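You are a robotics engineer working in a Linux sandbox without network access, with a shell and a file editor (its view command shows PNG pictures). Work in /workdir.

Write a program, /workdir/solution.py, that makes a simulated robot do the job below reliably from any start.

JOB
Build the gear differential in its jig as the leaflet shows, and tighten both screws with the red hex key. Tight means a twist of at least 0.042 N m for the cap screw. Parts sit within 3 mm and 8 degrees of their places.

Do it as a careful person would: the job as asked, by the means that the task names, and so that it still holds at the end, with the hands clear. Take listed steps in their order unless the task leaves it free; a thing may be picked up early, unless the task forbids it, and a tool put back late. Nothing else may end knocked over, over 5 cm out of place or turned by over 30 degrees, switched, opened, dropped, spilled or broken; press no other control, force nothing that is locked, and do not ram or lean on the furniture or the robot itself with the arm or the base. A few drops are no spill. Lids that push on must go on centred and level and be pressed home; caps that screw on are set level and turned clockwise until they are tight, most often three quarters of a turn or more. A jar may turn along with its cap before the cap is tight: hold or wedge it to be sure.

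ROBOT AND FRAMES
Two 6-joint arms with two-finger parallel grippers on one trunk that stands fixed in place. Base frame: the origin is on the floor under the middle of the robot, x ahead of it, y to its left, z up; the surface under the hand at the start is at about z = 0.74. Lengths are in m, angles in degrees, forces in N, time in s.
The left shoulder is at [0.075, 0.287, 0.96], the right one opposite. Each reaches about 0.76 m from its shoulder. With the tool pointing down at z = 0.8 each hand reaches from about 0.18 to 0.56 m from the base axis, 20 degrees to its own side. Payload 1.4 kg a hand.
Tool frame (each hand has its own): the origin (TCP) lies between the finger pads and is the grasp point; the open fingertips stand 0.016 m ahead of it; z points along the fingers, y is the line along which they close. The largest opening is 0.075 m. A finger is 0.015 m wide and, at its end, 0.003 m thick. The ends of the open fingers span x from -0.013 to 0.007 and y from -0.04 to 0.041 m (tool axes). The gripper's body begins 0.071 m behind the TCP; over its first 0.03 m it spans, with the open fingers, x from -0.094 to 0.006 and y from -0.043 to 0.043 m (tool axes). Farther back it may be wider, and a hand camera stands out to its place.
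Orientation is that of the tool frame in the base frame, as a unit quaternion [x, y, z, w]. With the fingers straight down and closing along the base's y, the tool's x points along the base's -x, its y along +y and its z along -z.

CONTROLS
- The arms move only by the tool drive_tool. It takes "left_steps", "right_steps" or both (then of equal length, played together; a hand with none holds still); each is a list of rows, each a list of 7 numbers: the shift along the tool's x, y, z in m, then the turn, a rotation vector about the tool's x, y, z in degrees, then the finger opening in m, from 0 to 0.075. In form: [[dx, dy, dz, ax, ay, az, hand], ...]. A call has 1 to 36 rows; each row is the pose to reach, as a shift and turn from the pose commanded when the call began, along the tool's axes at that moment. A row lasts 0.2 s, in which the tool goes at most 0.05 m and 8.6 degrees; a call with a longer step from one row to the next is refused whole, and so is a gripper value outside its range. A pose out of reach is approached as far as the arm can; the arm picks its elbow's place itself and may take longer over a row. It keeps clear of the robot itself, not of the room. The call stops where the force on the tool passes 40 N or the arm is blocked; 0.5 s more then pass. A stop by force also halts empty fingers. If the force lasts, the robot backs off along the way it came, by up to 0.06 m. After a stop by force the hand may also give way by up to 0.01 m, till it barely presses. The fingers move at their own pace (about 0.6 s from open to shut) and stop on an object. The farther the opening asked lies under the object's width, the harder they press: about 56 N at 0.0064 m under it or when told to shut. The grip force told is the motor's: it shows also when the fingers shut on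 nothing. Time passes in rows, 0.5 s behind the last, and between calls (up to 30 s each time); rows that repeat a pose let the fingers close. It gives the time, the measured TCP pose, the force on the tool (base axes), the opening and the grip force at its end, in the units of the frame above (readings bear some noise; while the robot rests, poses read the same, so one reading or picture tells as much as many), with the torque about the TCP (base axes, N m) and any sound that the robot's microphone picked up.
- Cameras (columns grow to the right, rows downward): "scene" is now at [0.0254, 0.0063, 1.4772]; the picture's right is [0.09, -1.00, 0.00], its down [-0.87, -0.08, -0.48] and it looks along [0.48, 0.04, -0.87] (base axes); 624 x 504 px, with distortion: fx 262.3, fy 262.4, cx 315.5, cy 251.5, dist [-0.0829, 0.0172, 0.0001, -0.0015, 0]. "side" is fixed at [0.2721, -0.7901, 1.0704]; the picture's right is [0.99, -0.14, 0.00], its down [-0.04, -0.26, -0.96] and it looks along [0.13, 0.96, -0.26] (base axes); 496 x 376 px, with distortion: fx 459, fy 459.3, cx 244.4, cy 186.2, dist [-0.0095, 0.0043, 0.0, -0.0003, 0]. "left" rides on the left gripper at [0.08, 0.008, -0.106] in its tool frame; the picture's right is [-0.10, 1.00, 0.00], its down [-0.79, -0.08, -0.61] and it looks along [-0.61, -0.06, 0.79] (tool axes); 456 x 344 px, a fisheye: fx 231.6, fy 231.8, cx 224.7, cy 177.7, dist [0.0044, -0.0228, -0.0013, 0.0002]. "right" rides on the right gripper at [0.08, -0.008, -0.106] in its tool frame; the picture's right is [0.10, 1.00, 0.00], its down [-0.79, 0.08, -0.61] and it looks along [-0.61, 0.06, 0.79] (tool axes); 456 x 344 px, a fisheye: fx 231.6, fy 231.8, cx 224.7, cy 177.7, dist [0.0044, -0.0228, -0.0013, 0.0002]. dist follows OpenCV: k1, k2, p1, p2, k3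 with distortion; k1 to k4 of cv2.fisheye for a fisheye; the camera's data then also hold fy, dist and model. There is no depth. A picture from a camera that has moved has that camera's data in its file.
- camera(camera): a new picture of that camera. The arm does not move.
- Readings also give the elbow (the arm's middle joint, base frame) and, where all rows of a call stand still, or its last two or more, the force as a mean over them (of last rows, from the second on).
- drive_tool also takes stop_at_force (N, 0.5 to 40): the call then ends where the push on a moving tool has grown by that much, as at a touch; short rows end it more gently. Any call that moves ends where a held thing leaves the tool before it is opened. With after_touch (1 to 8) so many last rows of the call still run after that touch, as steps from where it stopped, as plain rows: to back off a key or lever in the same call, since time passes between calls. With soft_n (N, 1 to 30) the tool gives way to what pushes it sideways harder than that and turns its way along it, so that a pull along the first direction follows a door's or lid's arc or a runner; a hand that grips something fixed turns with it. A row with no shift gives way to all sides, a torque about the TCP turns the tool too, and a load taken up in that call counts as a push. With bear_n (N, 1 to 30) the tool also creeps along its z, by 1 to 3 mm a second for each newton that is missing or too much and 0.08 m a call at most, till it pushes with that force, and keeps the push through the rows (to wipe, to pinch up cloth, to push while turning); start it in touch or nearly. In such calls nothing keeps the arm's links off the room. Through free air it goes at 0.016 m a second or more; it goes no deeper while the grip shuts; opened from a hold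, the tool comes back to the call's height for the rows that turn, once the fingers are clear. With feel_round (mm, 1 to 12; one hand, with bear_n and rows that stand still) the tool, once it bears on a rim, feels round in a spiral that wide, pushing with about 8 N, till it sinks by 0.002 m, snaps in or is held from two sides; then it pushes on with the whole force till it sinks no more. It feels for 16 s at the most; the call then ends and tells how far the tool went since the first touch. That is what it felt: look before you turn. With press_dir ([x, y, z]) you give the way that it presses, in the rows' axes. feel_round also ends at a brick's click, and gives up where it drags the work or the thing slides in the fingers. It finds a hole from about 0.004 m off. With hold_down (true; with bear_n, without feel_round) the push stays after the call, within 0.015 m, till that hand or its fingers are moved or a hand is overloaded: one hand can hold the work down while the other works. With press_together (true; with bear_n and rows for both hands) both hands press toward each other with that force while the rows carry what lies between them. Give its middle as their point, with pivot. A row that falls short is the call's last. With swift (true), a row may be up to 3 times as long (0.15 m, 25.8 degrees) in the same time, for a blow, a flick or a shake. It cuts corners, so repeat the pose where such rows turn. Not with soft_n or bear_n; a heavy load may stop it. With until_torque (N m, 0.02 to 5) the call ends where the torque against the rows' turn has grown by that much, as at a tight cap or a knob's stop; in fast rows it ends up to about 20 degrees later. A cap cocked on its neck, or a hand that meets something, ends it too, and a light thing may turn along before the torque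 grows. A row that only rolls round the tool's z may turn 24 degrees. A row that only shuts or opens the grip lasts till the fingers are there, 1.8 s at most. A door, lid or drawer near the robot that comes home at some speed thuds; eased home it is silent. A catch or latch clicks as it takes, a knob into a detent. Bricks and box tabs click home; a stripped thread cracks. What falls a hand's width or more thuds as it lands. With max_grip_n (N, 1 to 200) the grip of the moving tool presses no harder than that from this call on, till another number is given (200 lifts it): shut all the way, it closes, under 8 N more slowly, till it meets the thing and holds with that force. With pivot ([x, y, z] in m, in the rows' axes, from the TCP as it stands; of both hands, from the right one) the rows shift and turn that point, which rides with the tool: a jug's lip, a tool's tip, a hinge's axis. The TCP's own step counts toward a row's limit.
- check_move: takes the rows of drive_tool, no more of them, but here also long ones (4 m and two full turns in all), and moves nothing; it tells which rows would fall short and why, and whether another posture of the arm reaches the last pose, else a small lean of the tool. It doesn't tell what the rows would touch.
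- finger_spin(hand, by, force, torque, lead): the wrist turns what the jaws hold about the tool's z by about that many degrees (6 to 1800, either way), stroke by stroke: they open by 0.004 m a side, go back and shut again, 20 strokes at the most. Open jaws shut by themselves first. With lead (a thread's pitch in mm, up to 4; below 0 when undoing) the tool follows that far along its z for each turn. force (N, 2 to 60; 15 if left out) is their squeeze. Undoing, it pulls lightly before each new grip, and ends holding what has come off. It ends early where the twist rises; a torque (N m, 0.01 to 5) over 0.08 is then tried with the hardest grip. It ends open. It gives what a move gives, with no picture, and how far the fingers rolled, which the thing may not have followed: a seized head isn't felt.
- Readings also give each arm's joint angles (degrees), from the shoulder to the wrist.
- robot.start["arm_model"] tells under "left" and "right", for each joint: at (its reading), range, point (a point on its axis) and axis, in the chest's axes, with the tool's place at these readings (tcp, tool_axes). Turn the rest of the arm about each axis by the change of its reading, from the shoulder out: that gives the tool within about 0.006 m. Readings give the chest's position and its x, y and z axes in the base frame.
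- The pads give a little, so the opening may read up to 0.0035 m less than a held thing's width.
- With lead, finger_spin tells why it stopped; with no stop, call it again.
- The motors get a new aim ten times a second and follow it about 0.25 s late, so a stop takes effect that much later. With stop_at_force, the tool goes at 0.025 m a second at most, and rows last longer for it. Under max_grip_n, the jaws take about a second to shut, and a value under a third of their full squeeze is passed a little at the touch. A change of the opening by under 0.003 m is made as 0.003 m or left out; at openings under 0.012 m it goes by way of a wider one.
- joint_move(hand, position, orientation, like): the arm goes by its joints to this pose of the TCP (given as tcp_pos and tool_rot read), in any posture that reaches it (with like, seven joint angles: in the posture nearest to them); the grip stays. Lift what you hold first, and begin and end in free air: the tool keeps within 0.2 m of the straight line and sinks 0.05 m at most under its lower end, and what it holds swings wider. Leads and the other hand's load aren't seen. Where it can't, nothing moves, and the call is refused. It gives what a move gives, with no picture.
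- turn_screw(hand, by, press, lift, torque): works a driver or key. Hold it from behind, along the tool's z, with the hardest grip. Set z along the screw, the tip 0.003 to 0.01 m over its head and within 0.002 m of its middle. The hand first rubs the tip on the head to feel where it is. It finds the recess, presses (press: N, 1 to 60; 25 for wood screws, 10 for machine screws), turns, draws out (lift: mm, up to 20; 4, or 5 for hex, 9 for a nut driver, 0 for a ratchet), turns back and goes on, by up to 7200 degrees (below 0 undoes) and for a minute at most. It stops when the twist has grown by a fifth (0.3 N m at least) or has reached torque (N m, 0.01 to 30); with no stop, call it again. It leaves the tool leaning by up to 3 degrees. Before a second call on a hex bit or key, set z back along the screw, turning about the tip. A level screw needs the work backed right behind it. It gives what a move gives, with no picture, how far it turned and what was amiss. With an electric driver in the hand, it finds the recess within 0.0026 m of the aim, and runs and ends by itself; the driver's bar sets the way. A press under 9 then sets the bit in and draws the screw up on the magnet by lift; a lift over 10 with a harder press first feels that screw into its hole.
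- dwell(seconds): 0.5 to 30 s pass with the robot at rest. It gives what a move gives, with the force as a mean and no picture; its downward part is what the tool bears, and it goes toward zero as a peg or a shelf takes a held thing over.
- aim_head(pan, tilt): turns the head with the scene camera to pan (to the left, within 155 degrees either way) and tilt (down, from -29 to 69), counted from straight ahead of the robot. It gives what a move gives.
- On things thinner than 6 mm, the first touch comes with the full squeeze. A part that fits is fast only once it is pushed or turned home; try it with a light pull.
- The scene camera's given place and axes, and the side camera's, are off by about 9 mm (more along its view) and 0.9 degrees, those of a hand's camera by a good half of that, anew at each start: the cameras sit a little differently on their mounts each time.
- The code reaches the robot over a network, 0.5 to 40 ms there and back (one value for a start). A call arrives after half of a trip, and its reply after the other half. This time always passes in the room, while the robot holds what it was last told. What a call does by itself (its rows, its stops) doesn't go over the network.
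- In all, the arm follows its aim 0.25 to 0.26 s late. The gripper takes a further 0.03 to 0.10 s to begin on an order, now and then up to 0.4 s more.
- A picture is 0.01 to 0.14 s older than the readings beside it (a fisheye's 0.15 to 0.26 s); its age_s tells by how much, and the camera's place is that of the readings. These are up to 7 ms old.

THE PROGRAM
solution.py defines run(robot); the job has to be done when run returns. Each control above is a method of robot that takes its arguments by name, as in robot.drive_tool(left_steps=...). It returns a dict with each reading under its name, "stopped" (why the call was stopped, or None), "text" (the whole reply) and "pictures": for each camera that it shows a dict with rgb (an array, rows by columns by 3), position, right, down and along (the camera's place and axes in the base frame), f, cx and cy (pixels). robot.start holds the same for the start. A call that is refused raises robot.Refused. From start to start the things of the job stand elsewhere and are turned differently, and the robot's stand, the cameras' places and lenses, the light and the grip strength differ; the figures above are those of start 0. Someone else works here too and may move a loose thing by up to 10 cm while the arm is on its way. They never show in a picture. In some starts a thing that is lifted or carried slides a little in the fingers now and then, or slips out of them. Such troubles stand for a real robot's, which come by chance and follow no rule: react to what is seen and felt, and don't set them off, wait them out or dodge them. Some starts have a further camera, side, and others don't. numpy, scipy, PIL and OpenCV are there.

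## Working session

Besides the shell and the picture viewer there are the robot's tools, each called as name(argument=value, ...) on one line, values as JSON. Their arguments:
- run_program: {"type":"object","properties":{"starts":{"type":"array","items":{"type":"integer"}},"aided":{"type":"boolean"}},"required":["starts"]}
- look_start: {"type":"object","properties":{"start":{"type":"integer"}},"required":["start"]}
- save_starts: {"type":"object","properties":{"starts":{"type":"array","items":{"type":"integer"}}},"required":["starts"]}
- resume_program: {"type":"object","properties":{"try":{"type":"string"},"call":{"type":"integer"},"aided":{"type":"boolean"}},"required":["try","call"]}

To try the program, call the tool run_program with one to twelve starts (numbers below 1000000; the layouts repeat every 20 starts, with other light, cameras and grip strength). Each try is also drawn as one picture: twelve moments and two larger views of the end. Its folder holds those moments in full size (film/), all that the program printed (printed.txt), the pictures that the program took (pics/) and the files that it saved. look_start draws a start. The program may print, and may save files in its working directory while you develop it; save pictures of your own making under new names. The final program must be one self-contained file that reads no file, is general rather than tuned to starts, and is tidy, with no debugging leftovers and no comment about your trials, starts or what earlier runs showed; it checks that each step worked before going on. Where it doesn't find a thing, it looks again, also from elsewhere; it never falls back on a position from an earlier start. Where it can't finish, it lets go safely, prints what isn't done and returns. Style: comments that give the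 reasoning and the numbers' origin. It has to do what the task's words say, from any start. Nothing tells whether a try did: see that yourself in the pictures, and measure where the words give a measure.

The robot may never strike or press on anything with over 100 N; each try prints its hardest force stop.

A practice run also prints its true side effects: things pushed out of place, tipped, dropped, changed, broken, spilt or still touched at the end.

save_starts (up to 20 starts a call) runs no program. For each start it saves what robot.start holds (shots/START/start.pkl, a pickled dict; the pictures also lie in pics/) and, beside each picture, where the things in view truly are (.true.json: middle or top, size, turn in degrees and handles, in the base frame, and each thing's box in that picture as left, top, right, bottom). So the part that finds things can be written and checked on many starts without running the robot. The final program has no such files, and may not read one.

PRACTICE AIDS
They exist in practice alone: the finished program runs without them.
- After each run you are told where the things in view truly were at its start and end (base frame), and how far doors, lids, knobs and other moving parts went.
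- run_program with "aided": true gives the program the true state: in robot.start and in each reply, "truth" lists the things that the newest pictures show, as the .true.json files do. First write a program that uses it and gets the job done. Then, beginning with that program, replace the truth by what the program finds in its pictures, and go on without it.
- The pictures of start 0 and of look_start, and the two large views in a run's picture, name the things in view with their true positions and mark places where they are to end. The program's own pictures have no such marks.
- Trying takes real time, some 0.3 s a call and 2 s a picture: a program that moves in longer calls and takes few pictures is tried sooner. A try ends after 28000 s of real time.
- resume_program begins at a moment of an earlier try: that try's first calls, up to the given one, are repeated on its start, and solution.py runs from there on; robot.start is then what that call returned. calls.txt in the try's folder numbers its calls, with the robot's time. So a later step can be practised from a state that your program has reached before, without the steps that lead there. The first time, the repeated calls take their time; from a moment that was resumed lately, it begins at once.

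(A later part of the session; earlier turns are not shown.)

```bash
cd /workdir; cat src/a_base.py src/b_shape.py src/c_models.py
```

```text
import collections
import itertools
import math

import numpy as np
import cv2
from scipy.spatial.transform import Rotation

RAD = math.pi / 180
X, Y, Z = np.eye(3)
norm = np.linalg.norm


def unit(v):
    v = np.asarray(v, float)
    return v / (norm(v, axis=-1, keepdims=True) + 1e-12)


def rot(v):
    """Rotation matrix of a rotation vector in radians."""
    return cv2.Rodrigues(np.asarray(v, float))[0]


def rotvec(R):
    return Rotation.from_matrix(R[:3, :3]).as_rotvec()


def frame(p=(0, 0, 0), R=None):
    T = np.eye(4)
    T[:3, 3] = p
    if R is not None:
        T[:3, :3] = R
    return T


def inv(T):
    return frame(-T[:3, :3].T @ T[:3, 3], T[:3, :3].T)


def apply(T, pts):
    return np.asarray(pts, float) @ T[:3, :3].T + T[:3, 3]


def rx(a):
    c, s = math.cos(a), math.sin(a)
    return np.array([[1, 0, 0], [0, c, -s], [0, s, c]])


def ry(a):
    c, s = math.cos(a), math.sin(a)
    return np.array([[c, 0, s], [0, 1, 0], [-s, 0, c]])


def rz(a):
    c, s = math.cos(a), math.sin(a)
    return np.array([[c, -s, 0], [s, c, 0], [0, 0, 1]])


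def wrap(a, period=2 * math.pi):
    return (a + period / 2) % period - period / 2


def nudge(T, d):
    """T shifted by d[:3] and turned about its own origin by d[3:], in the outer axes."""
    return frame(T[:3, 3] + d[:3], rot(d[3:6]) @ T[:3, :3])


def gap(A, B):
    """The d for which nudge(B, d) is A."""
    return np.r_[A[:3, 3] - B[:3, 3], rotvec(A[:3, :3] @ B[:3, :3].T)]


class Chain:
    """Kinematics of one arm, with the link lengths taken from the robot's arm model.

    Joint vectors are in radians and mirrored for the left arm, so both arms share one set of
    formulas: azimuth, shoulder, elbow, wrist pitch, wrist swing (0 is straight) and roll.
    """

    def __init__(self, start, hand):
        m = start["arm_model"][hand]
        P, A = np.array(m["point"]), np.array(m["axis"])
        self.sign = np.array([1, 1, 1, 1, 1, 1] if A[0][2] > 0 else [-1, 1, 1, 1, -1, -1], float)
        self.base = np.array([P[0][0], P[0][1], P[1][2]]) + np.round(start["chest position"], 3)
        wrist = P[5] + A[5] * np.linalg.lstsq(np.c_[A[5], -A[6]], P[6] - P[5], rcond=None)[0][0]
        self.l = np.round([norm((P[1] - P[0])[:2]), norm(P[3] - P[1]), norm(P[4] - P[3]), norm(wrist - P[4])], 4)
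        self.tip = np.array(m["tool_axes"]) @ (np.array(m["tcp"]) - wrist)
        fore = P[4] - P[3]
        self.crank = (m["at"][1] + m["at"][3]) * RAD - math.atan2(norm(fore[:2]), fore[2])
        ends = np.array([self.joints(e) for e in np.array(m["range"]).T])
        self.lo, self.hi = ends.min(0), ends.max(0)
        # Swung farther inward, the forearm would meet the trunk.
        (self.hi if hand == "right" else self.lo)[0] = -math.copysign(75 * RAD, self.base[1])

    def joints(self, reading):
        q = np.array(reading, float)[[0, 1, 3, 4, 5, 6]]
        q[4] -= 90
        return q * self.sign * RAD

    def reading(self, q):
        q = q / self.sign / RAD
        return [q[0], q[1], 0.0, q[2], q[3], q[4] + 90, q[5]]

    def links(self, q):
        """The tool's frame, and a point on and the direction of each joint's axis."""
        R1 = rz(q[0])
        out, side = R1[:, 0], R1[:, 1]
        pts = [self.base, self.base + self.l[0] * out]
        for length, a in zip(self.l[1:], (q[1], q[1] + q[2] - self.crank, q[1] + q[2] + q[3])):
            pts.append(pts[-1] + length * (math.sin(a) * out + math.cos(a) * Z))
        R4 = R1 @ ry(q[1] + q[2] + q[3])
        R = R4 @ rx(q[4]) @ rz(q[5])
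        return (frame(pts[4] + R @ self.tip, R), np.array(pts + [pts[4]]),
                np.array([Z, side, side, side, R4[:, 0], R[:, 2]]))

    def fk(self, q):
        return self.links(q)[0]

    def jacobian(self, q):
        T, pts, axes = self.links(q)
        return np.vstack([np.cross(axes, T[:3, 3] - pts).T, axes.T])

    def ik(self, T):
        """Elbow-up joints for the tool frame T (limits unchecked), or None beyond the arm's length."""
        R = T[:3, :3]
        w = T[:3, 3] - R @ self.tip - self.base
        az = math.atan2(w[1], w[0])
        S = rz(-az) @ R
        swing = -math.asin(max(-1, min(1, S[1, 2])))
        pitch = math.atan2(S[0, 2], S[2, 2]) % (2 * math.pi)
        roll = math.atan2(S[1, 0], S[1, 1])
        u = math.hypot(w[0], w[1]) - self.l[0] - self.l[3] * math.sin(pitch)
        v = w[2] - self.l[3] * math.cos(pitch)
        a, b = self.l[1:3]
        c = (u * u + v * v - a * a - b * b) / (2 * a * b)
        if abs(c) >= 1:
            return None
        bend = math.acos(c)
        q2 = math.atan2(u, v) - math.atan2(b * math.sin(bend), a + b * c)
        q3 = bend + self.crank
        return np.array([az, q2, q3, pitch - q2 - q3, swing, roll])


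# ---------------------------------------------------------------------------- solid models

MM = 0.001
# Typical picture colours of an upward face, when the table's wood is scaled to WOOD.
WOOD = (215, 183, 133)
PAINT = dict(wood=WOOD, white=(208, 208, 208), black=(28, 28, 28), dark=(58, 58, 62), finger=(55, 55, 55),
             grey=(160, 160, 164), shade=(85, 85, 90), steel=(170, 170, 172), blue=(98, 134, 168),
             navy=(35, 55, 80), orange=(235, 125, 30), rust=(185, 75, 8), hole=(70, 30, 8), brass=(190, 150, 65),
             gold=(185, 135, 35), green=(95, 175, 120), cyan=(110, 175, 205), red=(235, 65, 50))


class Cone:
    """A cylinder or frustum (mm) from z0 to z1 along the z of the frame `at`; `cut` removes material."""

    def __init__(self, paint, z0, z1, r0, r1=None, at=None, cut=False, edges=True):
        self.paint, self.cut, self.edges = paint, cut, edges
        self.z, self.r = np.array([z0, z1]) * MM, np.array([r0, r0 if r1 is None else r1]) * MM
        self.T = np.eye(4) if at is None else at
        self.slope = (self.r[1] - self.r[0]) / (self.z[1] - self.z[0])

    def distance(self, pts):
        p = (pts - self.T[:3, 3]) @ self.T[:3, :3]
        side = np.hypot(p[..., 0], p[..., 1]) - self.r[0] - self.slope * (p[..., 2] - self.z[0])
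        return np.maximum(side / math.hypot(1, self.slope), np.maximum(self.z[0] - p[..., 2], p[..., 2] - self.z[1]))

    def creases(self, step):
        for z, r in zip(self.z, self.r):
            n = 4 * max(2, round(r * math.pi / 2 / step))
            a = (np.arange(n) + 0.5) * 2 * math.pi / n
            yield (apply(self.T, np.c_[r * np.cos(a), r * np.sin(a), z + 0 * a]),
                   np.c_[-np.sin(a), np.cos(a), 0 * a] @ self.T[:3, :3].T)

    def limbs(self, eye, step):
        """Points on, and directions of, the two lines that outline the mantle as seen from `eye`."""
        e = (eye - self.T[:3, 3]) @ self.T[:3, :3]
        c = (self.r[0] + self.slope * (e[2] - self.z[0])) / (math.hypot(e[0], e[1]) + 1e-9)
        if abs(c) < 0.97:
            for s in (-1, 1):
                a = math.atan2(e[1], e[0]) + s * math.acos(c)
                yield along(*apply(self.T, np.c_[self.r * math.cos(a), self.r * math.sin(a), self.z]), step)

    def span(self, eye, rays):
        """Where the rays enter and leave."""
        o, d = (eye - self.T[:3, 3]) @ self.T[:3, :3], self.T[:3, :3].T @ rays.T
        dz = d[2] + 1e-12
        s0, s1 = (self.z[0] - o[2]) / dz, (self.z[1] - o[2]) / dz
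        r, dr = self.r[0] + self.slope * (o[2] - self.z[0]), self.slope * dz
        a = d[0] ** 2 + d[1] ** 2 - dr ** 2 + 1e-14
        b = o[0] * d[0] + o[1] * d[1] - r * dr
        disc = b * b - a * (o[0] ** 2 + o[1] ** 2 - r * r)
        root = np.sqrt(np.maximum(disc, 0))
        t0, t1 = (-b - root) / a, (-b + root) / a
        t0, t1 = np.where((a < 0) & (dr < 0), -9.0, t0), np.where((a < 0) & (dr > 0), 9.0, t1)
        return np.where(disc < 0, 9.0, np.maximum(t0, np.minimum(s0, s1))), np.minimum(t1, np.maximum(s0, s1))

    def normal(self, pts):
        p = (pts - self.T[:3, 3]) @ self.T[:3, :3]
        n = unit(p * [1, 1, 0]) - self.slope * Z
        n[p[:, 2] < self.z[0] + 1e-6], n[p[:, 2] > self.z[1] - 1e-6] = -Z, Z
        return unit(n) @ self.T[:3, :3].T


class Block:
    """A convex body with eight corners (mm): two quadrilaterals, joined corner to corner."""

    FACES = ((0, 1, 2, 3), (4, 5, 6, 7), (0, 1, 5, 4), (1, 2, 6, 5), (2, 3, 7, 6), (3, 0, 4, 7))
    EDGES = ((0, 1), (1, 2), (2, 3), (3, 0), (4, 5), (5, 6), (6, 7), (7, 4), (0, 4), (1, 5), (2, 6), (3, 7))

    def __init__(self, paint, corners, at=None, cut=False, edges=True):
        self.paint, self.cut, self.edges = paint, cut, edges
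        self.v = apply(np.eye(4) if at is None else at, np.array(corners) * MM)
        f = self.v[np.array(self.FACES)]
        n = unit(np.cross(f[:, 2] - f[:, 0], f[:, 3] - f[:, 1]) * 1e6)
        self.n = n * np.sign(((f.mean(1) - self.v.mean(0)) * n).sum(1))[:, None]
        self.d = (f.mean(1) * self.n).sum(1)

    def distance(self, pts):
        return (pts @ self.n.T - self.d).max(-1)

    def creases(self, step):
        return (along(self.v[i], self.v[j], step) for i, j in self.EDGES)

    def limbs(self, eye, step):
        return ()

    def span(self, eye, rays):
        speed = self.n @ rays.T + 1e-12
        t = (self.d - self.n @ eye)[:, None] / speed
        return np.where(speed < 0, t, -9.0).max(0), np.where(speed > 0, t, 9.0).min(0)

    def normal(self, pts):
        return self.n[(pts @ self.n.T - self.d).argmax(1)]


def along(a, b, step):
    n = max(1, round(norm(b - a) / step))
    return a + (b - a) * ((np.arange(n) + 0.5) / n)[:, None], np.tile(unit(b - a), (n, 1))


def box(paint, z0, z1, wx, wy, **more):
    return Block(paint, [(sx * wx / 2, sy * wy / 2, z) for z in (z0, z1)
                         for sx, sy in ((-1, -1), (1, -1), (1, 1), (-1, 1))], **more)


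def spot(x, y, z=0, turn=0):
    """The frame at (x, y, z) mm in axes turned about z by `turn` degrees."""
    return frame(rz(turn * RAD) @ np.array([x, y, z]) * MM, rz(turn * RAD))


class Shape:
    """Convex pieces laid over one another in order; a later piece overrides the earlier ones.

    Its edges are sampled every `step` mm, and looked for where their colour step is over `contrast`.
    """

    def __init__(self, pieces, step, contrast=25):
        self.pieces, self.step, self.contrast = pieces, step * MM, contrast
        self.solid = np.array([not p.cut for p in pieces])
        self.colour = np.array([PAINT[p.paint] for p in pieces], float)
        found = [(pts, tan, np.full(len(pts), i)) for i, p in enumerate(pieces) for pts, tan in p.creases(self.step)]
        pts, tan, owner = (np.concatenate(a) for a in zip(*found))
        hull = pts[self.solid[owner]]
        self.lo, self.hi = hull.min(0), hull.max(0)
        self.mid = (self.lo + self.hi) / 2
        self.radius = norm(hull - self.mid, axis=1).max() + self.step
        # A piece's edge is an edge of the whole only where there is both air and material round it.
        u = unit(np.cross(tan, [0.31, 0.53, 0.79]))
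        v = np.cross(tan, u)
        filled = sum(self.distance(pts + 1e-4 * (math.cos(a) * u + math.sin(a) * v)) < 0 for a in np.arange(12) * 0.524)
        keep = (filled > 0) & (filled < 12) & np.array([p.edges for p in pieces])[owner]
        self.pts, self.tan, self.owner = pts[keep], tan[keep], owner[keep]
        self.skin = pts[(filled > 0) & (filled < 12)]

    def distance(self, pts):
        """About how far the points are from the surface (negative inside)."""
        d = np.full(pts.shape[:-1], 9.0)
        for p in self.pieces:
            d = np.maximum(d, -p.distance(pts)) if p.cut else np.minimum(d, p.distance(pts))
        return d

    def outline(self, eye):
        found = [(pts, tan, np.full(len(pts), i)) for i, p in enumerate(self.pieces) if p.edges and not p.cut
                 for pts, tan in p.limbs(eye, self.step)]
        return [np.concatenate(a) for a in zip((self.pts, self.tan, self.owner), *found)]

    def cast(self, eye, rays):
        """The distance to the first surface along each ray (9 for a miss), and that surface's piece."""
        spans = np.array([p.span(eye, rays) for p in self.pieces])
        t0, t1 = spans[:, 0], spans[:, 1]
        t = np.where(t0 < t1, np.where(self.solid[:, None], t0, t1), 9.0)
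        t[t < 0] = 9.0
        if not self.solid.all():
            inside, probe = np.zeros(t.shape, bool), t + 2e-6
            for j, solid in enumerate(self.solid):
                hit = (t0[j] < probe) & (probe < t1[j])
                inside = inside | hit if solid else inside & ~hit
            t[~inside] = 9.0
        return t.min(0), t.argmin(0)

    def normals(self, pts, piece):
        n = np.zeros_like(pts)
        for i in np.unique(piece):
            n[piece == i] = self.pieces[i].normal(pts[piece == i]) * (1 if self.solid[i] else -1)
        return n


class Thing:
    """A shape at a place."""

    def __init__(self, name, shape, T=None):
        self.name, self.shape, self.T = name, shape, T

    def at(self, T):
        return Thing(self.name, self.shape, T)

    def distance(self, pts):
        pts = (pts - self.T[:3, 3]) @ self.T[:3, :3]
        # Far from a sharp edge the faces tell too short a distance; the enclosing ball makes up for that.
        return np.maximum(self.shape.distance(pts), norm(pts - self.shape.mid, axis=-1) - self.shape.radius)

    def centre(self):
        return apply(self.T, self.shape.mid)


TABLE = 0.74


def trace(things, eye, rays):
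    """Depth, expected colour and index of the thing (-1 for the table) that each ray meets."""
    depth = np.where(rays[:, 2] < -0.02, (TABLE - eye[2]) / np.minimum(rays[:, 2], -0.02), 8.0)
    colour, which = np.tile(np.array(WOOD, float), (len(rays), 1)), np.full(len(rays), -1)
    for k, thing in enumerate(things):
        shape, R = thing.shape, thing.T[:3, :3]
        to = thing.centre() - eye
        near = np.flatnonzero(rays @ to > math.sqrt(to @ to - shape.radius ** 2) if norm(to) > shape.radius
                              else np.ones(len(rays)))
        if len(near):
            o, d = (eye - thing.T[:3, 3]) @ R, rays[near] @ R
            t, piece = shape.cast(o, d)
            hit = t < depth[near]
            near, t, piece = near[hit], t[hit], piece[hit]
            # The light comes from above: walls look about two thirds as bright as tops.
            up = shape.normals(o + t[:, None] * d[hit], piece) @ R[2]
            depth[near], which[near] = t, k
            colour[near] = shape.colour[piece] * (0.68 + 0.32 * np.maximum(up, -0.5))[:, None]
    return depth, colour, which


def plate():
    return [box("black", 0, 7.8, 179, 179), box("white", 7.8, 7.85, 179, 179)]


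def tube(x, y, top, outer, inner=0):
    at = spot(x, y)
    return [Cone("grey", 7.8, top, outer, at=at)] + [Cone("black", 9, top, inner, at=at, cut=True)] * (inner > 0)


def bolt_circle(paint, z0, z1, r, angles, cut=True):
    return [Cone(paint, z0, z1, r, at=spot(PITCH / MM, 0, 0, a), cut=cut) for a in angles]


def planet(turn):
    at = frame(R=rz(turn * RAD) @ ry(90 * RAD))
    return [Cone("steel", 5, 24.5, 2, at=at), Cone("gold", 7.8, 13.9, 3.2, 7.2, at=at)]


# The kit's dimensions in mm, measured in close pictures. Each part's z is its axis, upward as it is built in;
# the jig and the boards have the base's axes when they stand square to the robot.
PITCH = 22.4 * MM  # radius of the circle of screw holes and dowels
KEY_TUBE = (55, -48)
SHAPES = {
    "jig": Shape([box("blue", 0, 15.2, 83, 118.8), box("grey", 15.2, 42.8, 42.9, 50.6),
                  box("shade", 15.2, 42.8, 20.2, 28.3, cut=True)], 2.5),
    "gear board": Shape(plate() + [box("grey", 7.8, 22.9, 31.3, 39.4, at=spot(-42.1, -42.1)),
                                   box("shade", 7.9, 22.9, 20.4, 28.6, at=spot(-42.1, -42.1), cut=True)]
                        + tube(-55.2, 55, 38.6, 8.4, 4.5) + tube(42, -38, 19.4, 5.5) + tube(0, 25, 13, 3.6), 3),
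    "flange board": Shape(plate() + tube(*KEY_TUBE, 43.4, 7.9, 2.2) + tube(-8.1, -22, 22.6, 4.75, 2.4)
                          + tube(-8.1, -66, 22.6, 4.75, 2.4)
                          + [Cone("dark", 7.8, 16.5, 21.4, at=spot(-45, 45)), Cone("grey", 16.5, 19.3, 15.6, at=spot(-45, 45)),
                             Cone("dark", 7.8, 16, 13.4, at=spot(-58, -25)), Cone("shade", 16, 19.1, 8.6, at=spot(-58, -25))], 3),
    "case": Shape([box("orange", 0, 14.5, 27.6, 19.6), Cone("orange", 14.5, 38.3, 27),
                   Cone("rust", 19.5, 38.3, 17.5, cut=True), Cone("hole", 0, 19.5, 4.4, cut=True)]
                  + [box("rust", 29.5, 38.3, 50.8, 5.2, at=spot(0, 0, 0, a), cut=True) for a in (45, 135)]
                  + bolt_circle("hole", 28, 38.3, 2.4, (0, 180)) + bolt_circle("steel", 38.3, 44, 1.75, (90, 270), False), 1.5),
    "sun": Shape([Cone("steel", 0, 1, 3, 4), Cone("steel", 1, 29.8, 4), Cone("grey", 29.8, 34.1, 14),
                  Cone("grey", 34.1, 38, 14, 7.2)], 1.2),
    "cross": Shape([box("dark", -3.6, 3.6, 10, 10)] + sum((planet(a) for a in (0, 90, 180, 270)), []), 1.2),
    "gasket": Shape([Cone("green", 0, 1.5, 27.1), Cone("green", 0, 1.5, 17.3, cut=True)]
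                    + bolt_circle("hole", 0, 1.5, 2.1, (0, 90, 180, 270)), 1.5),
    "ring": Shape([Cone("dark", 0, 7.2, 28.8), Cone("dark", 7.2, 9.9, 17, 12), Cone("grey", 9.9, 21, 9.7),
                   Cone("black", 0, 21, 4.4, cut=True)] + bolt_circle("black", 0, 7.2, 2.1, (0, 90, 180, 270)), 1.5),
    "bearing": Shape([Cone("steel", 0, 8, 15.9), Cone("cyan", 7.9, 8.02, 14.9), Cone("steel", 7.9, 8.04, 11.7),
                      Cone("shade", 0, 8.04, 10.5, cut=True)], 1.2),
    "cup": Shape([Cone("brass", 0, 22, 8), Cone("hole", 0, 22, 4.3, cut=True), box("hole", 13, 22, 17, 4.8, cut=True)], 1),
    "screw": Shape([Cone("black", 0, 14, 1.7), Cone("dark", 14, 18, 3.1)], 0.8, 70),
    "key": Shape([Cone("steel", 0, 65, 1.75), Cone("red", 65, 78.4, 5.8), box("red", 78.4, 94, 54.5, 13.2)], 1.5),
}
# The key is the one part that stands high, so its room is kept clear until it has been found.
KEY_ROOM = Shape([Cone("red", 8, 104, 30, at=spot(*KEY_TUBE))], 6)
# A finger's cross-sections from its tip back: tool z, back edge (x), inner and outer face (y from the gap).
FINGER = ((16, -6, 0, 2.7), (-10.3, -29.2, 0.8, 7.6), (-48.3, -62.8, 3.6, 23), (-54, -76, 3.8, 26.6))
FINGER_FRONT = 5.9


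def finger_shape(opening, wider=None):
    """Both fingers at an opening, or all that they sweep from there to a wider one."""
    a, b = opening / MM / 2, (wider or opening) / MM / 2
    cuts = [[[(x, s * y, z) for x, y in ((FINGER_FRONT, a + inner), (FINGER_FRONT, b + outer), (back, b + outer), (back, a + inner))]
             for z, back, inner, outer in FINGER] for s in (1, -1)]
    return Shape([Block("finger", c[i] + c[i + 1]) for c in cuts for i in range(3)], 1.5)


# The rest of the hand, a little oversize: slide rails, wrist motors, and the camera on its stalk.
PALM = Shape([box("finger", -101, -54, 102, 128, at=spot(-44, 0)), Cone("finger", -205, -101, 40, at=spot(-44, 0)),
              box("finger", -140, -112, 110, 30, at=spot(30, 0))], 6)
LENS = Shape([box("finger", -34, 3, 50, 50)], 6)
SHAPES["open"] = finger_shape(0.075)
```

```bash
cd /workdir; cat src/d_view.py src/e_world.py
```

```text
# ---------------------------------------------------------------------------- pictures and fitting

class View:
    """A picture with its lens and the best known place of its camera (columns right, down, along)."""

    def __init__(self, pic):
        self.rgb = pic["rgb"]
        self.f, self.c = np.array([pic["f"], pic.get("fy", pic["f"])]), np.array([pic["cx"], pic["cy"]])
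        self.k = np.array(pic.get("dist", np.zeros(5)), float)
        self.fisheye = pic.get("model") == "fisheye"
        U, _, Vt = np.linalg.svd(np.array([pic["right"], pic["down"], pic["along"]], float).T)
        self.told = frame(pic["position"], U @ Vt)
        self.T = self.told.copy()
        self.free = np.ones(self.rgb.shape[:2], np.uint8)
        self.own = []
        self.gain = np.ones(3, np.float32)
        self.cache = {}

    def bend(self, a):
        """Picture radius (in focal lengths) of a ray at the angle `a` from the optical axis."""
        k = self.k
        if self.fisheye:
            s = a * a
            return a * (1 + s * (k[0] + s * (k[1] + s * (k[2] + s * k[3]))))
        r = np.tan(np.minimum(a, 1.15))
        return r * (1 + r * r * (k[0] + r * r * k[1]))

    def project(self, pts):
        p = (pts - self.T[:3, 3]) @ self.T[:3, :3]
        r = np.hypot(p[..., 0], p[..., 1]) + 1e-12
        return p[..., :2] * (self.bend(np.minimum(np.arctan2(r, p[..., 2]), 1.5)) / r)[..., None] * self.f + self.c

    def rays(self, px):
        m = (np.asarray(px, float) - self.c) / self.f
        r = np.hypot(m[..., 0], m[..., 1]) + 1e-12
        table = np.linspace(0, 1.5 if self.fisheye else 1.15, 300)
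        a = np.interp(r, self.bend(table), table)
        return np.concatenate([m * (np.sin(a) / r)[..., None], np.cos(a)[..., None]], -1) @ self.T[:3, :3].T

    def on_plane(self, px, z):
        d = self.rays(px)
        return self.T[:3, 3] + d * ((z - self.T[2, 3]) / np.minimum(d[..., 2], -0.02))[..., None]

    def usable(self, px):
        h, w = self.free.shape
        x, y = np.rint(px[..., 0]).astype(int), np.rint(px[..., 1]).astype(int)
        return (x > 2) & (x < w - 3) & (y > 2) & (y < h - 3) & (self.free[y.clip(0, h - 1), x.clip(0, w - 1)] > 0)

    def balance(self):
        """Scales the channels so that the table looks like WOOD, whatever the light and exposure."""
        h, w = self.free.shape
        px = np.stack(np.meshgrid(np.arange(10, w - 10, 5), np.arange(5, h - 10, 5)), -1).reshape(-1, 2)
        c = self.rgb[px[:, 1], px[:, 0]].astype(float) + 1
        warm = np.log(c[:, 0] / c[:, 2])
        wood = (warm > 0.2) & (warm < 0.9) & (c[:, 0] > 60) & (c[:, 1] > 0.7 * c[:, 0]) & self.usable(px)
        if wood.sum() > 50:
            self.gain = (WOOD / np.median(c[wood], 0)).astype(np.float32)
        self.cache = {}

    def smooth(self, blur):
        if blur not in self.cache:
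            self.cache[blur] = cv2.GaussianBlur(self.rgb * self.gain, (0, 0), blur)
        return self.cache[blur]

    def sample(self, px, blur=0.6):
        grid = px.reshape(-1, px.shape[-2], 2).astype(np.float32)
        return cv2.remap(self.smooth(blur), grid, None, cv2.INTER_CUBIC if blur < 1 else cv2.INTER_LINEAR,
                         borderMode=cv2.BORDER_REPLICATE).reshape(px.shape[:-1] + (3,))


class Edges:
    """The edges of one thing that a view should show, with the colour step expected across each."""

    def __init__(self, view, thing, others=(), most=400):
        self.view, self.thing = view, thing
        eye = view.T[:3, 3]
        pts, tan, owner = thing.shape.outline(apply(inv(thing.T), eye))
        pts, tan = apply(thing.T, pts), tan @ thing.T[:3, :3].T
        px = view.project(pts)
        way = view.project(pts + 1e-5 * tan) - px
        # An edge seen nearly end-on tells nothing.
        ok = np.flatnonzero(view.usable(px) & (norm(way, axis=1) * norm(pts - eye, axis=1) > 0.3e-5 * view.f[0]))
        if len(ok) > 2 * most:
            ok = ok[np.linspace(0, len(ok) - 1, 2 * most).astype(int)]
        pts, px, owner, n = pts[ok], px[ok], owner[ok], unit(way[ok] * 1e3)[:, ::-1] * [1, -1]
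        scene = [thing] + [t for t in list(others) + view.own if t.name != thing.name]
        probes = view.rays(px[:, None] + np.array([-1.8, -0.15, 0.15, 1.8])[:, None] * n[:, None])
        depth, colour, which = (a.reshape((len(px), 4) + a.shape[1:]) for a in trace(scene, eye, probes.reshape(-1, 3)))
        step = colour[:, 2] - colour[:, 1]
        size = norm(step, axis=1)
        off = depth[:, 1:3] - norm(pts - eye, axis=1)[:, None]
        ok = (np.abs(off.min(1)) < 3.5 * MM) & (size > thing.shape.contrast) & (which[:, 1:3] == 0).any(1)
        # Two edges closer than the lens's blur push each other's peaks apart, so they count less.
        crowd = (norm(colour[:, 0] - colour[:, 1], axis=1) + norm(colour[:, 3] - colour[:, 2], axis=1)) / (size + 1)
        self.pts, self.px, self.n, self.owner = pts[ok], px[ok], n[ok], owner[ok]
        self.step, self.size, self.clean = unit(step[ok]), size[ok], 1 / (1 + 3 * crowd[ok] ** 2)
        self.rim = (which[ok, 1] != which[ok, 2])
        self.flow = np.stack([view.project(self.pts + 1e-5 * a) - self.px for a in np.eye(3)], -1) / 1e-5

    def motion(self, about):
        """Pixels moved (N x 2 x 6) for a shift of the thing and a turn about the point `about`."""
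        return np.concatenate([self.flow, np.cross((self.pts - about)[:, None], self.flow)], -1)

    def response(self, px, blur):
        """From about -1 to 1: how well the picture shows each edge at the pixels `px` (... x N x 2)."""
        d = self.n * max(1.2, blur)
        change = self.view.sample(px + d, blur) - self.view.sample(px - d, blur)
        fit = (change * self.step).sum(-1)
        return np.tanh(fit / (0.3 * self.size + 8)) * np.abs(fit) / (norm(change, axis=-1) + 3)

    def measure(self, reach):
        """How far across each edge the picture shows it (pixels), and how much to trust that."""
        s = np.arange(-reach - 1, reach + 1.01, 0.5)
        line = self.view.sample(self.px[:, None] + s[:, None] * self.n[:, None])
        change = line[:, 2:] - line[:, :-2]
        fit = (change * self.step[:, None]).sum(-1)
        a, b, c = fit[:, :-2], fit[:, 1:-1], fit[:, 2:]
        good = np.tanh(b / (0.15 * self.size[:, None] + 4)) * (b / (norm(change[:, 1:-1], axis=-1) + 1)) ** 2
        good = good * ((b >= a) & (b > c) & (b > 3))
        i = (good * np.exp(-0.5 * (s[2:-2] / reach) ** 2)).argmax(1)
        j = np.arange(len(i))
        a, b, c = a[j, i], b[j, i], c[j, i]
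        return s[2:-2][i] + 0.25 * ((a - c) / np.minimum(a - 2 * b + c, -1e-6)).clip(-1, 1), good[j, i] * self.clean


EDGE_NOISE = 0.6  # pixels; wider than one edge point's scatter, as neighbouring points share their errors


def solve(J, r, w, info, pull, width):
    """Robust least squares for J d = r with a prior (information `info`, centred on `pull`)."""
    d = np.zeros(J.shape[1])
    for scale in (width, width, width * 0.6, width * 0.4, width * 0.25, 0, 0):
        k = w / (1 + ((r - J @ d) / max(scale, 0.5)) ** 2) ** 2 / EDGE_NOISE ** 2
        H = J.T @ (J * k[:, None]) + info
        d = np.linalg.solve(H, J.T @ (k * r) + info @ pull)
    return d, H


def search(sets, motions, cov, rounds=5, count=400):
    """The offset, within about two deviations `cov` of none, at which the edges match best."""
    rng = np.random.default_rng(0)
    root = np.linalg.cholesky(cov)
    picks = [np.linspace(0, len(e.px) - 1, min(len(e.px), 90)).astype(int) for e in sets]
    thin = []
    for e, k in zip(sets, picks):
        t = object.__new__(Edges)
        t.view, t.px, t.n, t.step, t.size = e.view, e.px[k], e.n[k], e.step[k], e.size[k]
        thin.append(t)
    flows = [m[k] @ root for m, k in zip(motions, picks)]
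    reach = math.sqrt(np.mean(np.concatenate([(f ** 2).sum((1, 2)) for f in flows])))
    best, width = np.zeros((1, len(cov))), 1.1
    for _ in range(rounds):
        z = np.r_[best, best[rng.integers(len(best), size=count)] + width * rng.standard_normal((count, len(cov)))]
        blur = min((1, 2, 3, 5, 8), key=lambda b: abs(b - 0.35 * width * reach))
        score = sum(t.response(t.px + np.moveaxis(f @ z.T, -1, 0), blur).sum(1) for t, f in zip(thin, flows))
        score = score / sum(len(k) for k in picks) - 0.004 * (z ** 2).sum(1)
        best, width = z[np.argsort(-score)[:12]], width * 0.5
    return root @ best[0]


def spread(mm, degrees):
    return np.diag(np.r_[np.broadcast_to(mm, 3) * MM, np.broadcast_to(degrees, 3) * RAD] ** 2)


def agreement(sets):
    """The share of the expected edges that the picture shows within about a pixel."""
    total = hits = 0
    for e in (e for e in sets if len(e.px)):
        r, w = e.measure(2)
        total += e.clean.sum()
        hits += (np.minimum(w * 1.6, e.clean) * np.exp(-(r / 1.1) ** 4)).sum()
    return hits / (total + 2)


def locate_camera(view, marks, others, cov):
    """Moves the view's camera, from a guess with the covariance `cov`, to where the `marks` fit."""
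    guess, info = view.T.copy(), np.linalg.inv(cov)
    wide = cov[3:, 3:].trace() + cov[:3, :3].trace() / 0.04 > 0.014 ** 2
    H, sets = info, []
    for reach in (None, 5, 3, 2) if wide else (4, 2):
        sets = [e for e in (Edges(view, t, others) for t in marks) if len(e.px) > 5]
        if not sets:
            return 0.0, cov
        motions = [-e.motion(view.T[:3, 3]) for e in sets]
        if reach is None:
            d = search(sets, motions, cov, 6, 600)
        else:
            J = np.concatenate([np.einsum("ni,nij->nj", e.n, m) for e, m in zip(sets, motions)])
            r, w = (np.concatenate(a) for a in zip(*(e.measure(reach) for e in sets)))
            d, H = solve(J, r, w, info, gap(guess, view.T), reach)
        view.T = nudge(view.T, d)
    for e in sets:
        e.px = view.project(e.pts)
    return agreement(sets), np.linalg.inv(H)


def fit_thing(thing, views, others, cov, reaches=(None, 3, 2, 2), extra=None):
    """Moves `thing`, from a guess whose centre and turn have the covariance `cov`, to where the views show it.

    Returns the share of its edges that the views show there and the covariance that is left.
    """
    pivot = frame(thing.shape.mid)
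    guess, info = thing.T @ pivot, np.linalg.inv(cov)
    H, sets = info, []
    for reach in reaches:
        sets = [e for e in (Edges(v, thing, others) for v in views) if len(e.px) > 3]
        if not sets:
            return 0.0, cov
        now = thing.T @ pivot
        motions = [e.motion(now[:3, 3]) for e in sets]
        if reach is None:
            d = search(sets, motions, cov, 4, 200)
        else:
            J = np.concatenate([np.einsum("ni,nij->nj", e.n, m) for e, m in zip(sets, motions)])
            r, w = (np.concatenate(a) for a in zip(*(e.measure(reach) for e in sets)))
            d, H = solve(J, r, w, info, gap(guess, now), reach)
        thing.T = nudge(now, d) @ inv(pivot)
    for e, m in zip(sets, motions):
        e.px = e.px + m @ d
    return agreement(sets), np.linalg.inv(H)


# ---------------------------------------------------------------------------- where things truly are

class Arm:
    """One arm's readings, and the corrections that turn them into true places.

    The corrections are joint offsets (0-5), the shoulder's place (6-11), the camera's seat (12-17), sag under
    the arm's weight (18-21) and a slack (22-27) for the rest, which holds near the present pose only.
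    """

    SLACK = np.r_[[0.8 * MM] * 3, [0.15 * RAD] * 3]
    DOUBT = np.r_[[2.5 * RAD] * 6, [10 * MM] * 3, [0.3 * RAD] * 3, 4 * MM, 3 * MM, 6 * MM, [0.35 * RAD] * 3,
                  [0.8 * RAD] * 4, SLACK]

    def __init__(self, start, name):
        self.name, self.chain, self.fix = name, Chain(start, name), np.zeros(len(self.DOUBT))
        self.fix[18:22] = np.array([0.4, 0, 0.4, 1.0]) * RAD  # the usual sag of a level link
        self.opening = self.fingers = None
        self.read(start)
        self.seat = inv(self.chain.fk(self.q)) @ View(start["pictures"][name]).told

    def read(self, reply):
        told = frame(reply[self.name + "_tcp_pos"], Rotation.from_quat(reply[self.name + "_tool_rot"]).as_matrix())
        joints = self.chain.joints(reply[self.name + "_joint angles"])
        # The joint readings are rounded to 0.1 degree, 0.7 mm at the tool; the tool's place is read more finely.
        J, weight = self.chain.jacobian(joints), np.diag([1e4] * 3 + [5e2] * 3)
        self.q = joints + np.linalg.lstsq(np.r_[weight @ J, 2e3 * np.eye(6)],
                                          np.r_[weight @ gap(told, self.chain.fk(joints)), np.zeros(6)], rcond=None)[0]
        self.force = np.array(reply[self.name + "_ft_force"])
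        self.torque = np.array(reply[self.name + "_wrist_torque"])  #dev
        opening = reply[self.name + "_opening"]
        if self.opening is None or abs(opening - self.opening) > 0.15 * MM:
            self.opening, self.fingers = opening, finger_shape(opening)

    def bend(self, q, fix):
        fore, pitch = math.sin(q[1] + q[2] - self.chain.crank), q[1] + q[2] + q[3]
        return fix[:6] + [0, fix[18] * math.sin(q[1]) + fix[19] * fore, fix[20] * fore,
                          fix[21] * math.sin(pitch), 0.7 * fix[21] * math.sin(q[4]) * math.cos(pitch), 0]

    def stand(self, fix):
        return nudge(frame(self.chain.base), fix[6:12]) @ frame(-self.chain.base)

    def tool(self, q=None, fix=None):
        q, fix = self.q if q is None else q, self.fix if fix is None else fix
        return nudge(self.stand(fix) @ self.chain.fk(q + self.bend(q, fix)), fix[22:])

    def eye(self, fix=None):
        """The camera in the tool's frame."""
        return self.seat @ nudge(np.eye(4), (self.fix if fix is None else fix)[12:18])

    def joints_for(self, T, margin=3 * RAD):
        """The readings at which the tool is truly at T; None if they are not well within the arm's range."""
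        q = self.chain.ik(inv(self.stand(self.fix)) @ nudge(T, -self.fix[22:]))
        if q is None:
            return None
        q = q - self.bend(q - self.bend(q, self.fix), self.fix)
        # Near the stretched elbow small steps of the tool need large ones of the joints.
        fine = (q > self.chain.lo + margin).all() and (q < self.chain.hi - margin).all() and q[2] > self.chain.crank + 4 * margin
        return q if fine else None

    def leverage(self, about, camera=False):
        """How each correction shifts (at the point `about`) and turns what rides on the tool or on the camera."""
        def pose(fix):
            return self.tool(fix=fix) @ self.eye(fix) if camera else self.tool(fix=fix)
        T = pose(self.fix)
        steps = np.array([pose(self.fix + 1e-6 * e) for e in np.eye(len(self.fix))]) @ inv(T) - np.eye(4)
        return np.r_[(steps[:, :3] @ np.r_[about, 1]).T, steps[:, (2, 0, 1), (1, 2, 0)].T] / 1e-6

    def body(self, T=None, fingers=None):
        T = self.tool() if T is None else T
        return [Thing(self.name + " fingers", fingers or self.fingers, T), Thing(self.name + " palm", PALM, T),
                Thing(self.name + " lens", LENS, T @ self.seat)]


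class World:
    """The arms' corrections and the things' places, estimated together by a Kalman filter.

    The jig defines the frame. Every picture measures things against its camera, so what counts for a fit, the
    place of one thing against another, is known far better than the readings alone would tell.
    """

    def __init__(self, arms, names):
        self.arms, self.things, self.grips, self.slot = arms, {}, {}, {}
        n = 0
        for name, size in [(a.name, len(a.fix)) for a in arms] + [(name, 6) for name in names]:
            self.slot[name], n = slice(n, n + size), n + size
        self.P = np.zeros((n, n))
        for arm in arms:
            self.P[self.slot[arm.name], self.slot[arm.name]] = np.diag(arm.DOUBT ** 2)

    def put(self, thing, cov, arm=None):
        """Starts a thing afresh at its present place, in `arm`'s fingers if given; `cov` is in the base's axes."""
        s, turn = self.slot[thing.name], np.kron(np.eye(2), thing.T[:3, :3])
        self.P[s], self.P[:, s] = 0, 0
        self.P[s, s] = turn.T @ cov @ turn
        self.things[thing.name] = thing
        self.grips.pop(thing.name, None)
        if arm:
            self.grips[thing.name] = arm, inv(arm.tool()) @ thing.T

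    def loosen(self, thing, cov):
        s, turn = self.slot[thing.name], np.kron(np.eye(2), thing.T[:3, :3])
        self.P[s, s] += turn.T @ cov @ turn

    def forget(self, name):
        self.things.pop(name, None)
        self.grips.pop(name, None)

    def held(self, arm):
        return next((self.things[name] for name, (a, _) in self.grips.items() if a is arm), None)

    def shake(self, arm):
        """Widens the doubt about an arm's joint offsets and slack, so that a picture can set them right again."""
        s = self.slot[arm.name]
        self.P[s, s] += np.diag(np.r_[[0.8 * RAD] * 6, np.zeros(16), [4 * MM] * 3, [RAD] * 3] ** 2)

    def state(self):
        return self.P.copy(), [arm.fix.copy() for arm in self.arms], [t.T for t in self.things.values()], dict(self.grips)

    def restore(self, state):
        self.P, fixes, places, self.grips = state
        for arm, fix in zip(self.arms, fixes):
            arm.fix = fix
        for thing, T in zip(self.things.values(), places):
            thing.T = T

    def read(self, reply):
        for arm in self.arms:
            before = arm.q
            arm.read(reply)
            way = np.abs(arm.q - before) @ [1, 1, 1, 0.6, 0.6, 0.3]
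            # The slack is forgotten over some 25 degrees of joint travel, and play shows at the least movement.
            keep = math.exp(-way / (25 * RAD) - 0.02 * min(1, way / (0.7 * RAD)))
            s = slice(self.slot[arm.name].stop - 6, self.slot[arm.name].stop)
            arm.fix[22:] *= keep
            self.P[s] *= keep
            self.P[:, s] *= keep
            self.P[s, s] += np.diag(arm.SLACK ** 2) * (1 - keep ** 2)
        self.carry()

    def carry(self):
        for name, (arm, grip) in self.grips.items():
            self.things[name].T = arm.tool() @ grip

    def correct(self, A, S, found, left):
        """Takes in that the quantity A x, of covariance S, was `found`, with the covariance `left`."""
        K = self.P @ A.T @ np.linalg.inv(S)
        self.P -= K @ (S - left) @ K.T
        x = K @ found
        for arm in self.arms:
            arm.fix += x[self.slot[arm.name]]
        for name, thing in self.things.items():
            mid = frame(thing.shape.mid)
            step = mid @ nudge(np.eye(4), x[self.slot[name]]) @ inv(mid)
            thing.T = thing.T @ step
            if name in self.grips:
                self.grips[name] = self.grips[name][0], self.grips[name][1] @ step
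        self.carry()

    def leverage(self, thing, about):
        """How the state shifts (at the point `about`) and turns a thing."""
        A = np.zeros((6, len(self.P)))
        if thing.name in self.slot:
            R = thing.T[:3, :3]
            A[:, self.slot[thing.name]] = np.block([[R, np.cross(R.T, about - thing.centre()).T], [0 * R, R]])
        arm = self.grips[thing.name][0] if thing.name in self.grips else next(
            (a for a in self.arms if thing.name == a.name + " fingers"), None)
        if arm:
            A[:, self.slot[arm.name]] = arm.leverage(about)
        return A

    def scene(self, arm):
        """Everything that `arm`'s camera can see or that can hide something from it."""
        return list(self.things.values()) + [t for a in self.arms for t in a.body()[:1 if a is arm else 3]]

    def orient(self, arm, view, marks):
        """Finds the camera roughly from all marks at once, while its place is too vague for any single one."""
        A = np.zeros((6, len(self.P)))
        A[:, self.slot[arm.name]] = arm.leverage(view.T[:3, 3], True)
        S = A @ self.P @ A.T
        if S[3:, 3:].trace() < (0.8 * RAD) ** 2:
            return True
        if locate_camera(view, marks, self.scene(arm), S)[0] < 0.4:
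            return False
        noise = spread(3, 0.6)
        self.correct(A, S + noise, gap(view.T, arm.tool() @ arm.eye()), 0 * S)
        return True

    def measure(self, arm, view, thing, need):
        """Fits one thing in a picture and takes that in if at least the share `need` of its edges shows.

        Returns that share, or None if too little of the thing can be seen from there to tell.
        """
        view.T, scene, centre = arm.tool() @ arm.eye(), self.scene(arm), thing.centre()
        ray = centre - view.T[:3, 3]
        if unit(ray) @ view.T[:3, 2] < 0.25:
            return None
        edges = Edges(view, thing, scene)
        if edges.clean.sum() < 10:
            return None
        A = self.leverage(thing, centre)
        A[:, self.slot[arm.name]] -= arm.leverage(centre, True)
        # Blur and glare move outlines by some tenths of a pixel: that mostly looks like another distance.
        pixel, size = norm(ray) / view.f[0], 2 * edges.px.std(0).max() + 3
        S = A @ self.P @ A.T + spread(0.12 * pixel / MM, 0.25 / size / RAD)
        S[:3, :3] += np.outer(ray, ray) * (0.3 / size) ** 2
        flow = edges.motion(centre)
        vague = math.sqrt(np.einsum("nij,jk,nik->", flow, S, flow) / len(flow))
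        trial = thing.at(thing.T)
        score, left = fit_thing(trial, [view], scene, S, (None, 3, 2, 2) if vague > 2 else (3, 2))
        mid = frame(thing.shape.mid)
        found = gap(trial.T @ mid, thing.T @ mid)
        self.last = found, vague, found @ np.linalg.solve(S, found)  #dev
        if score >= need:
            self.correct(A, S, found, left)
            view.T = arm.tool() @ arm.eye()
        return score
```

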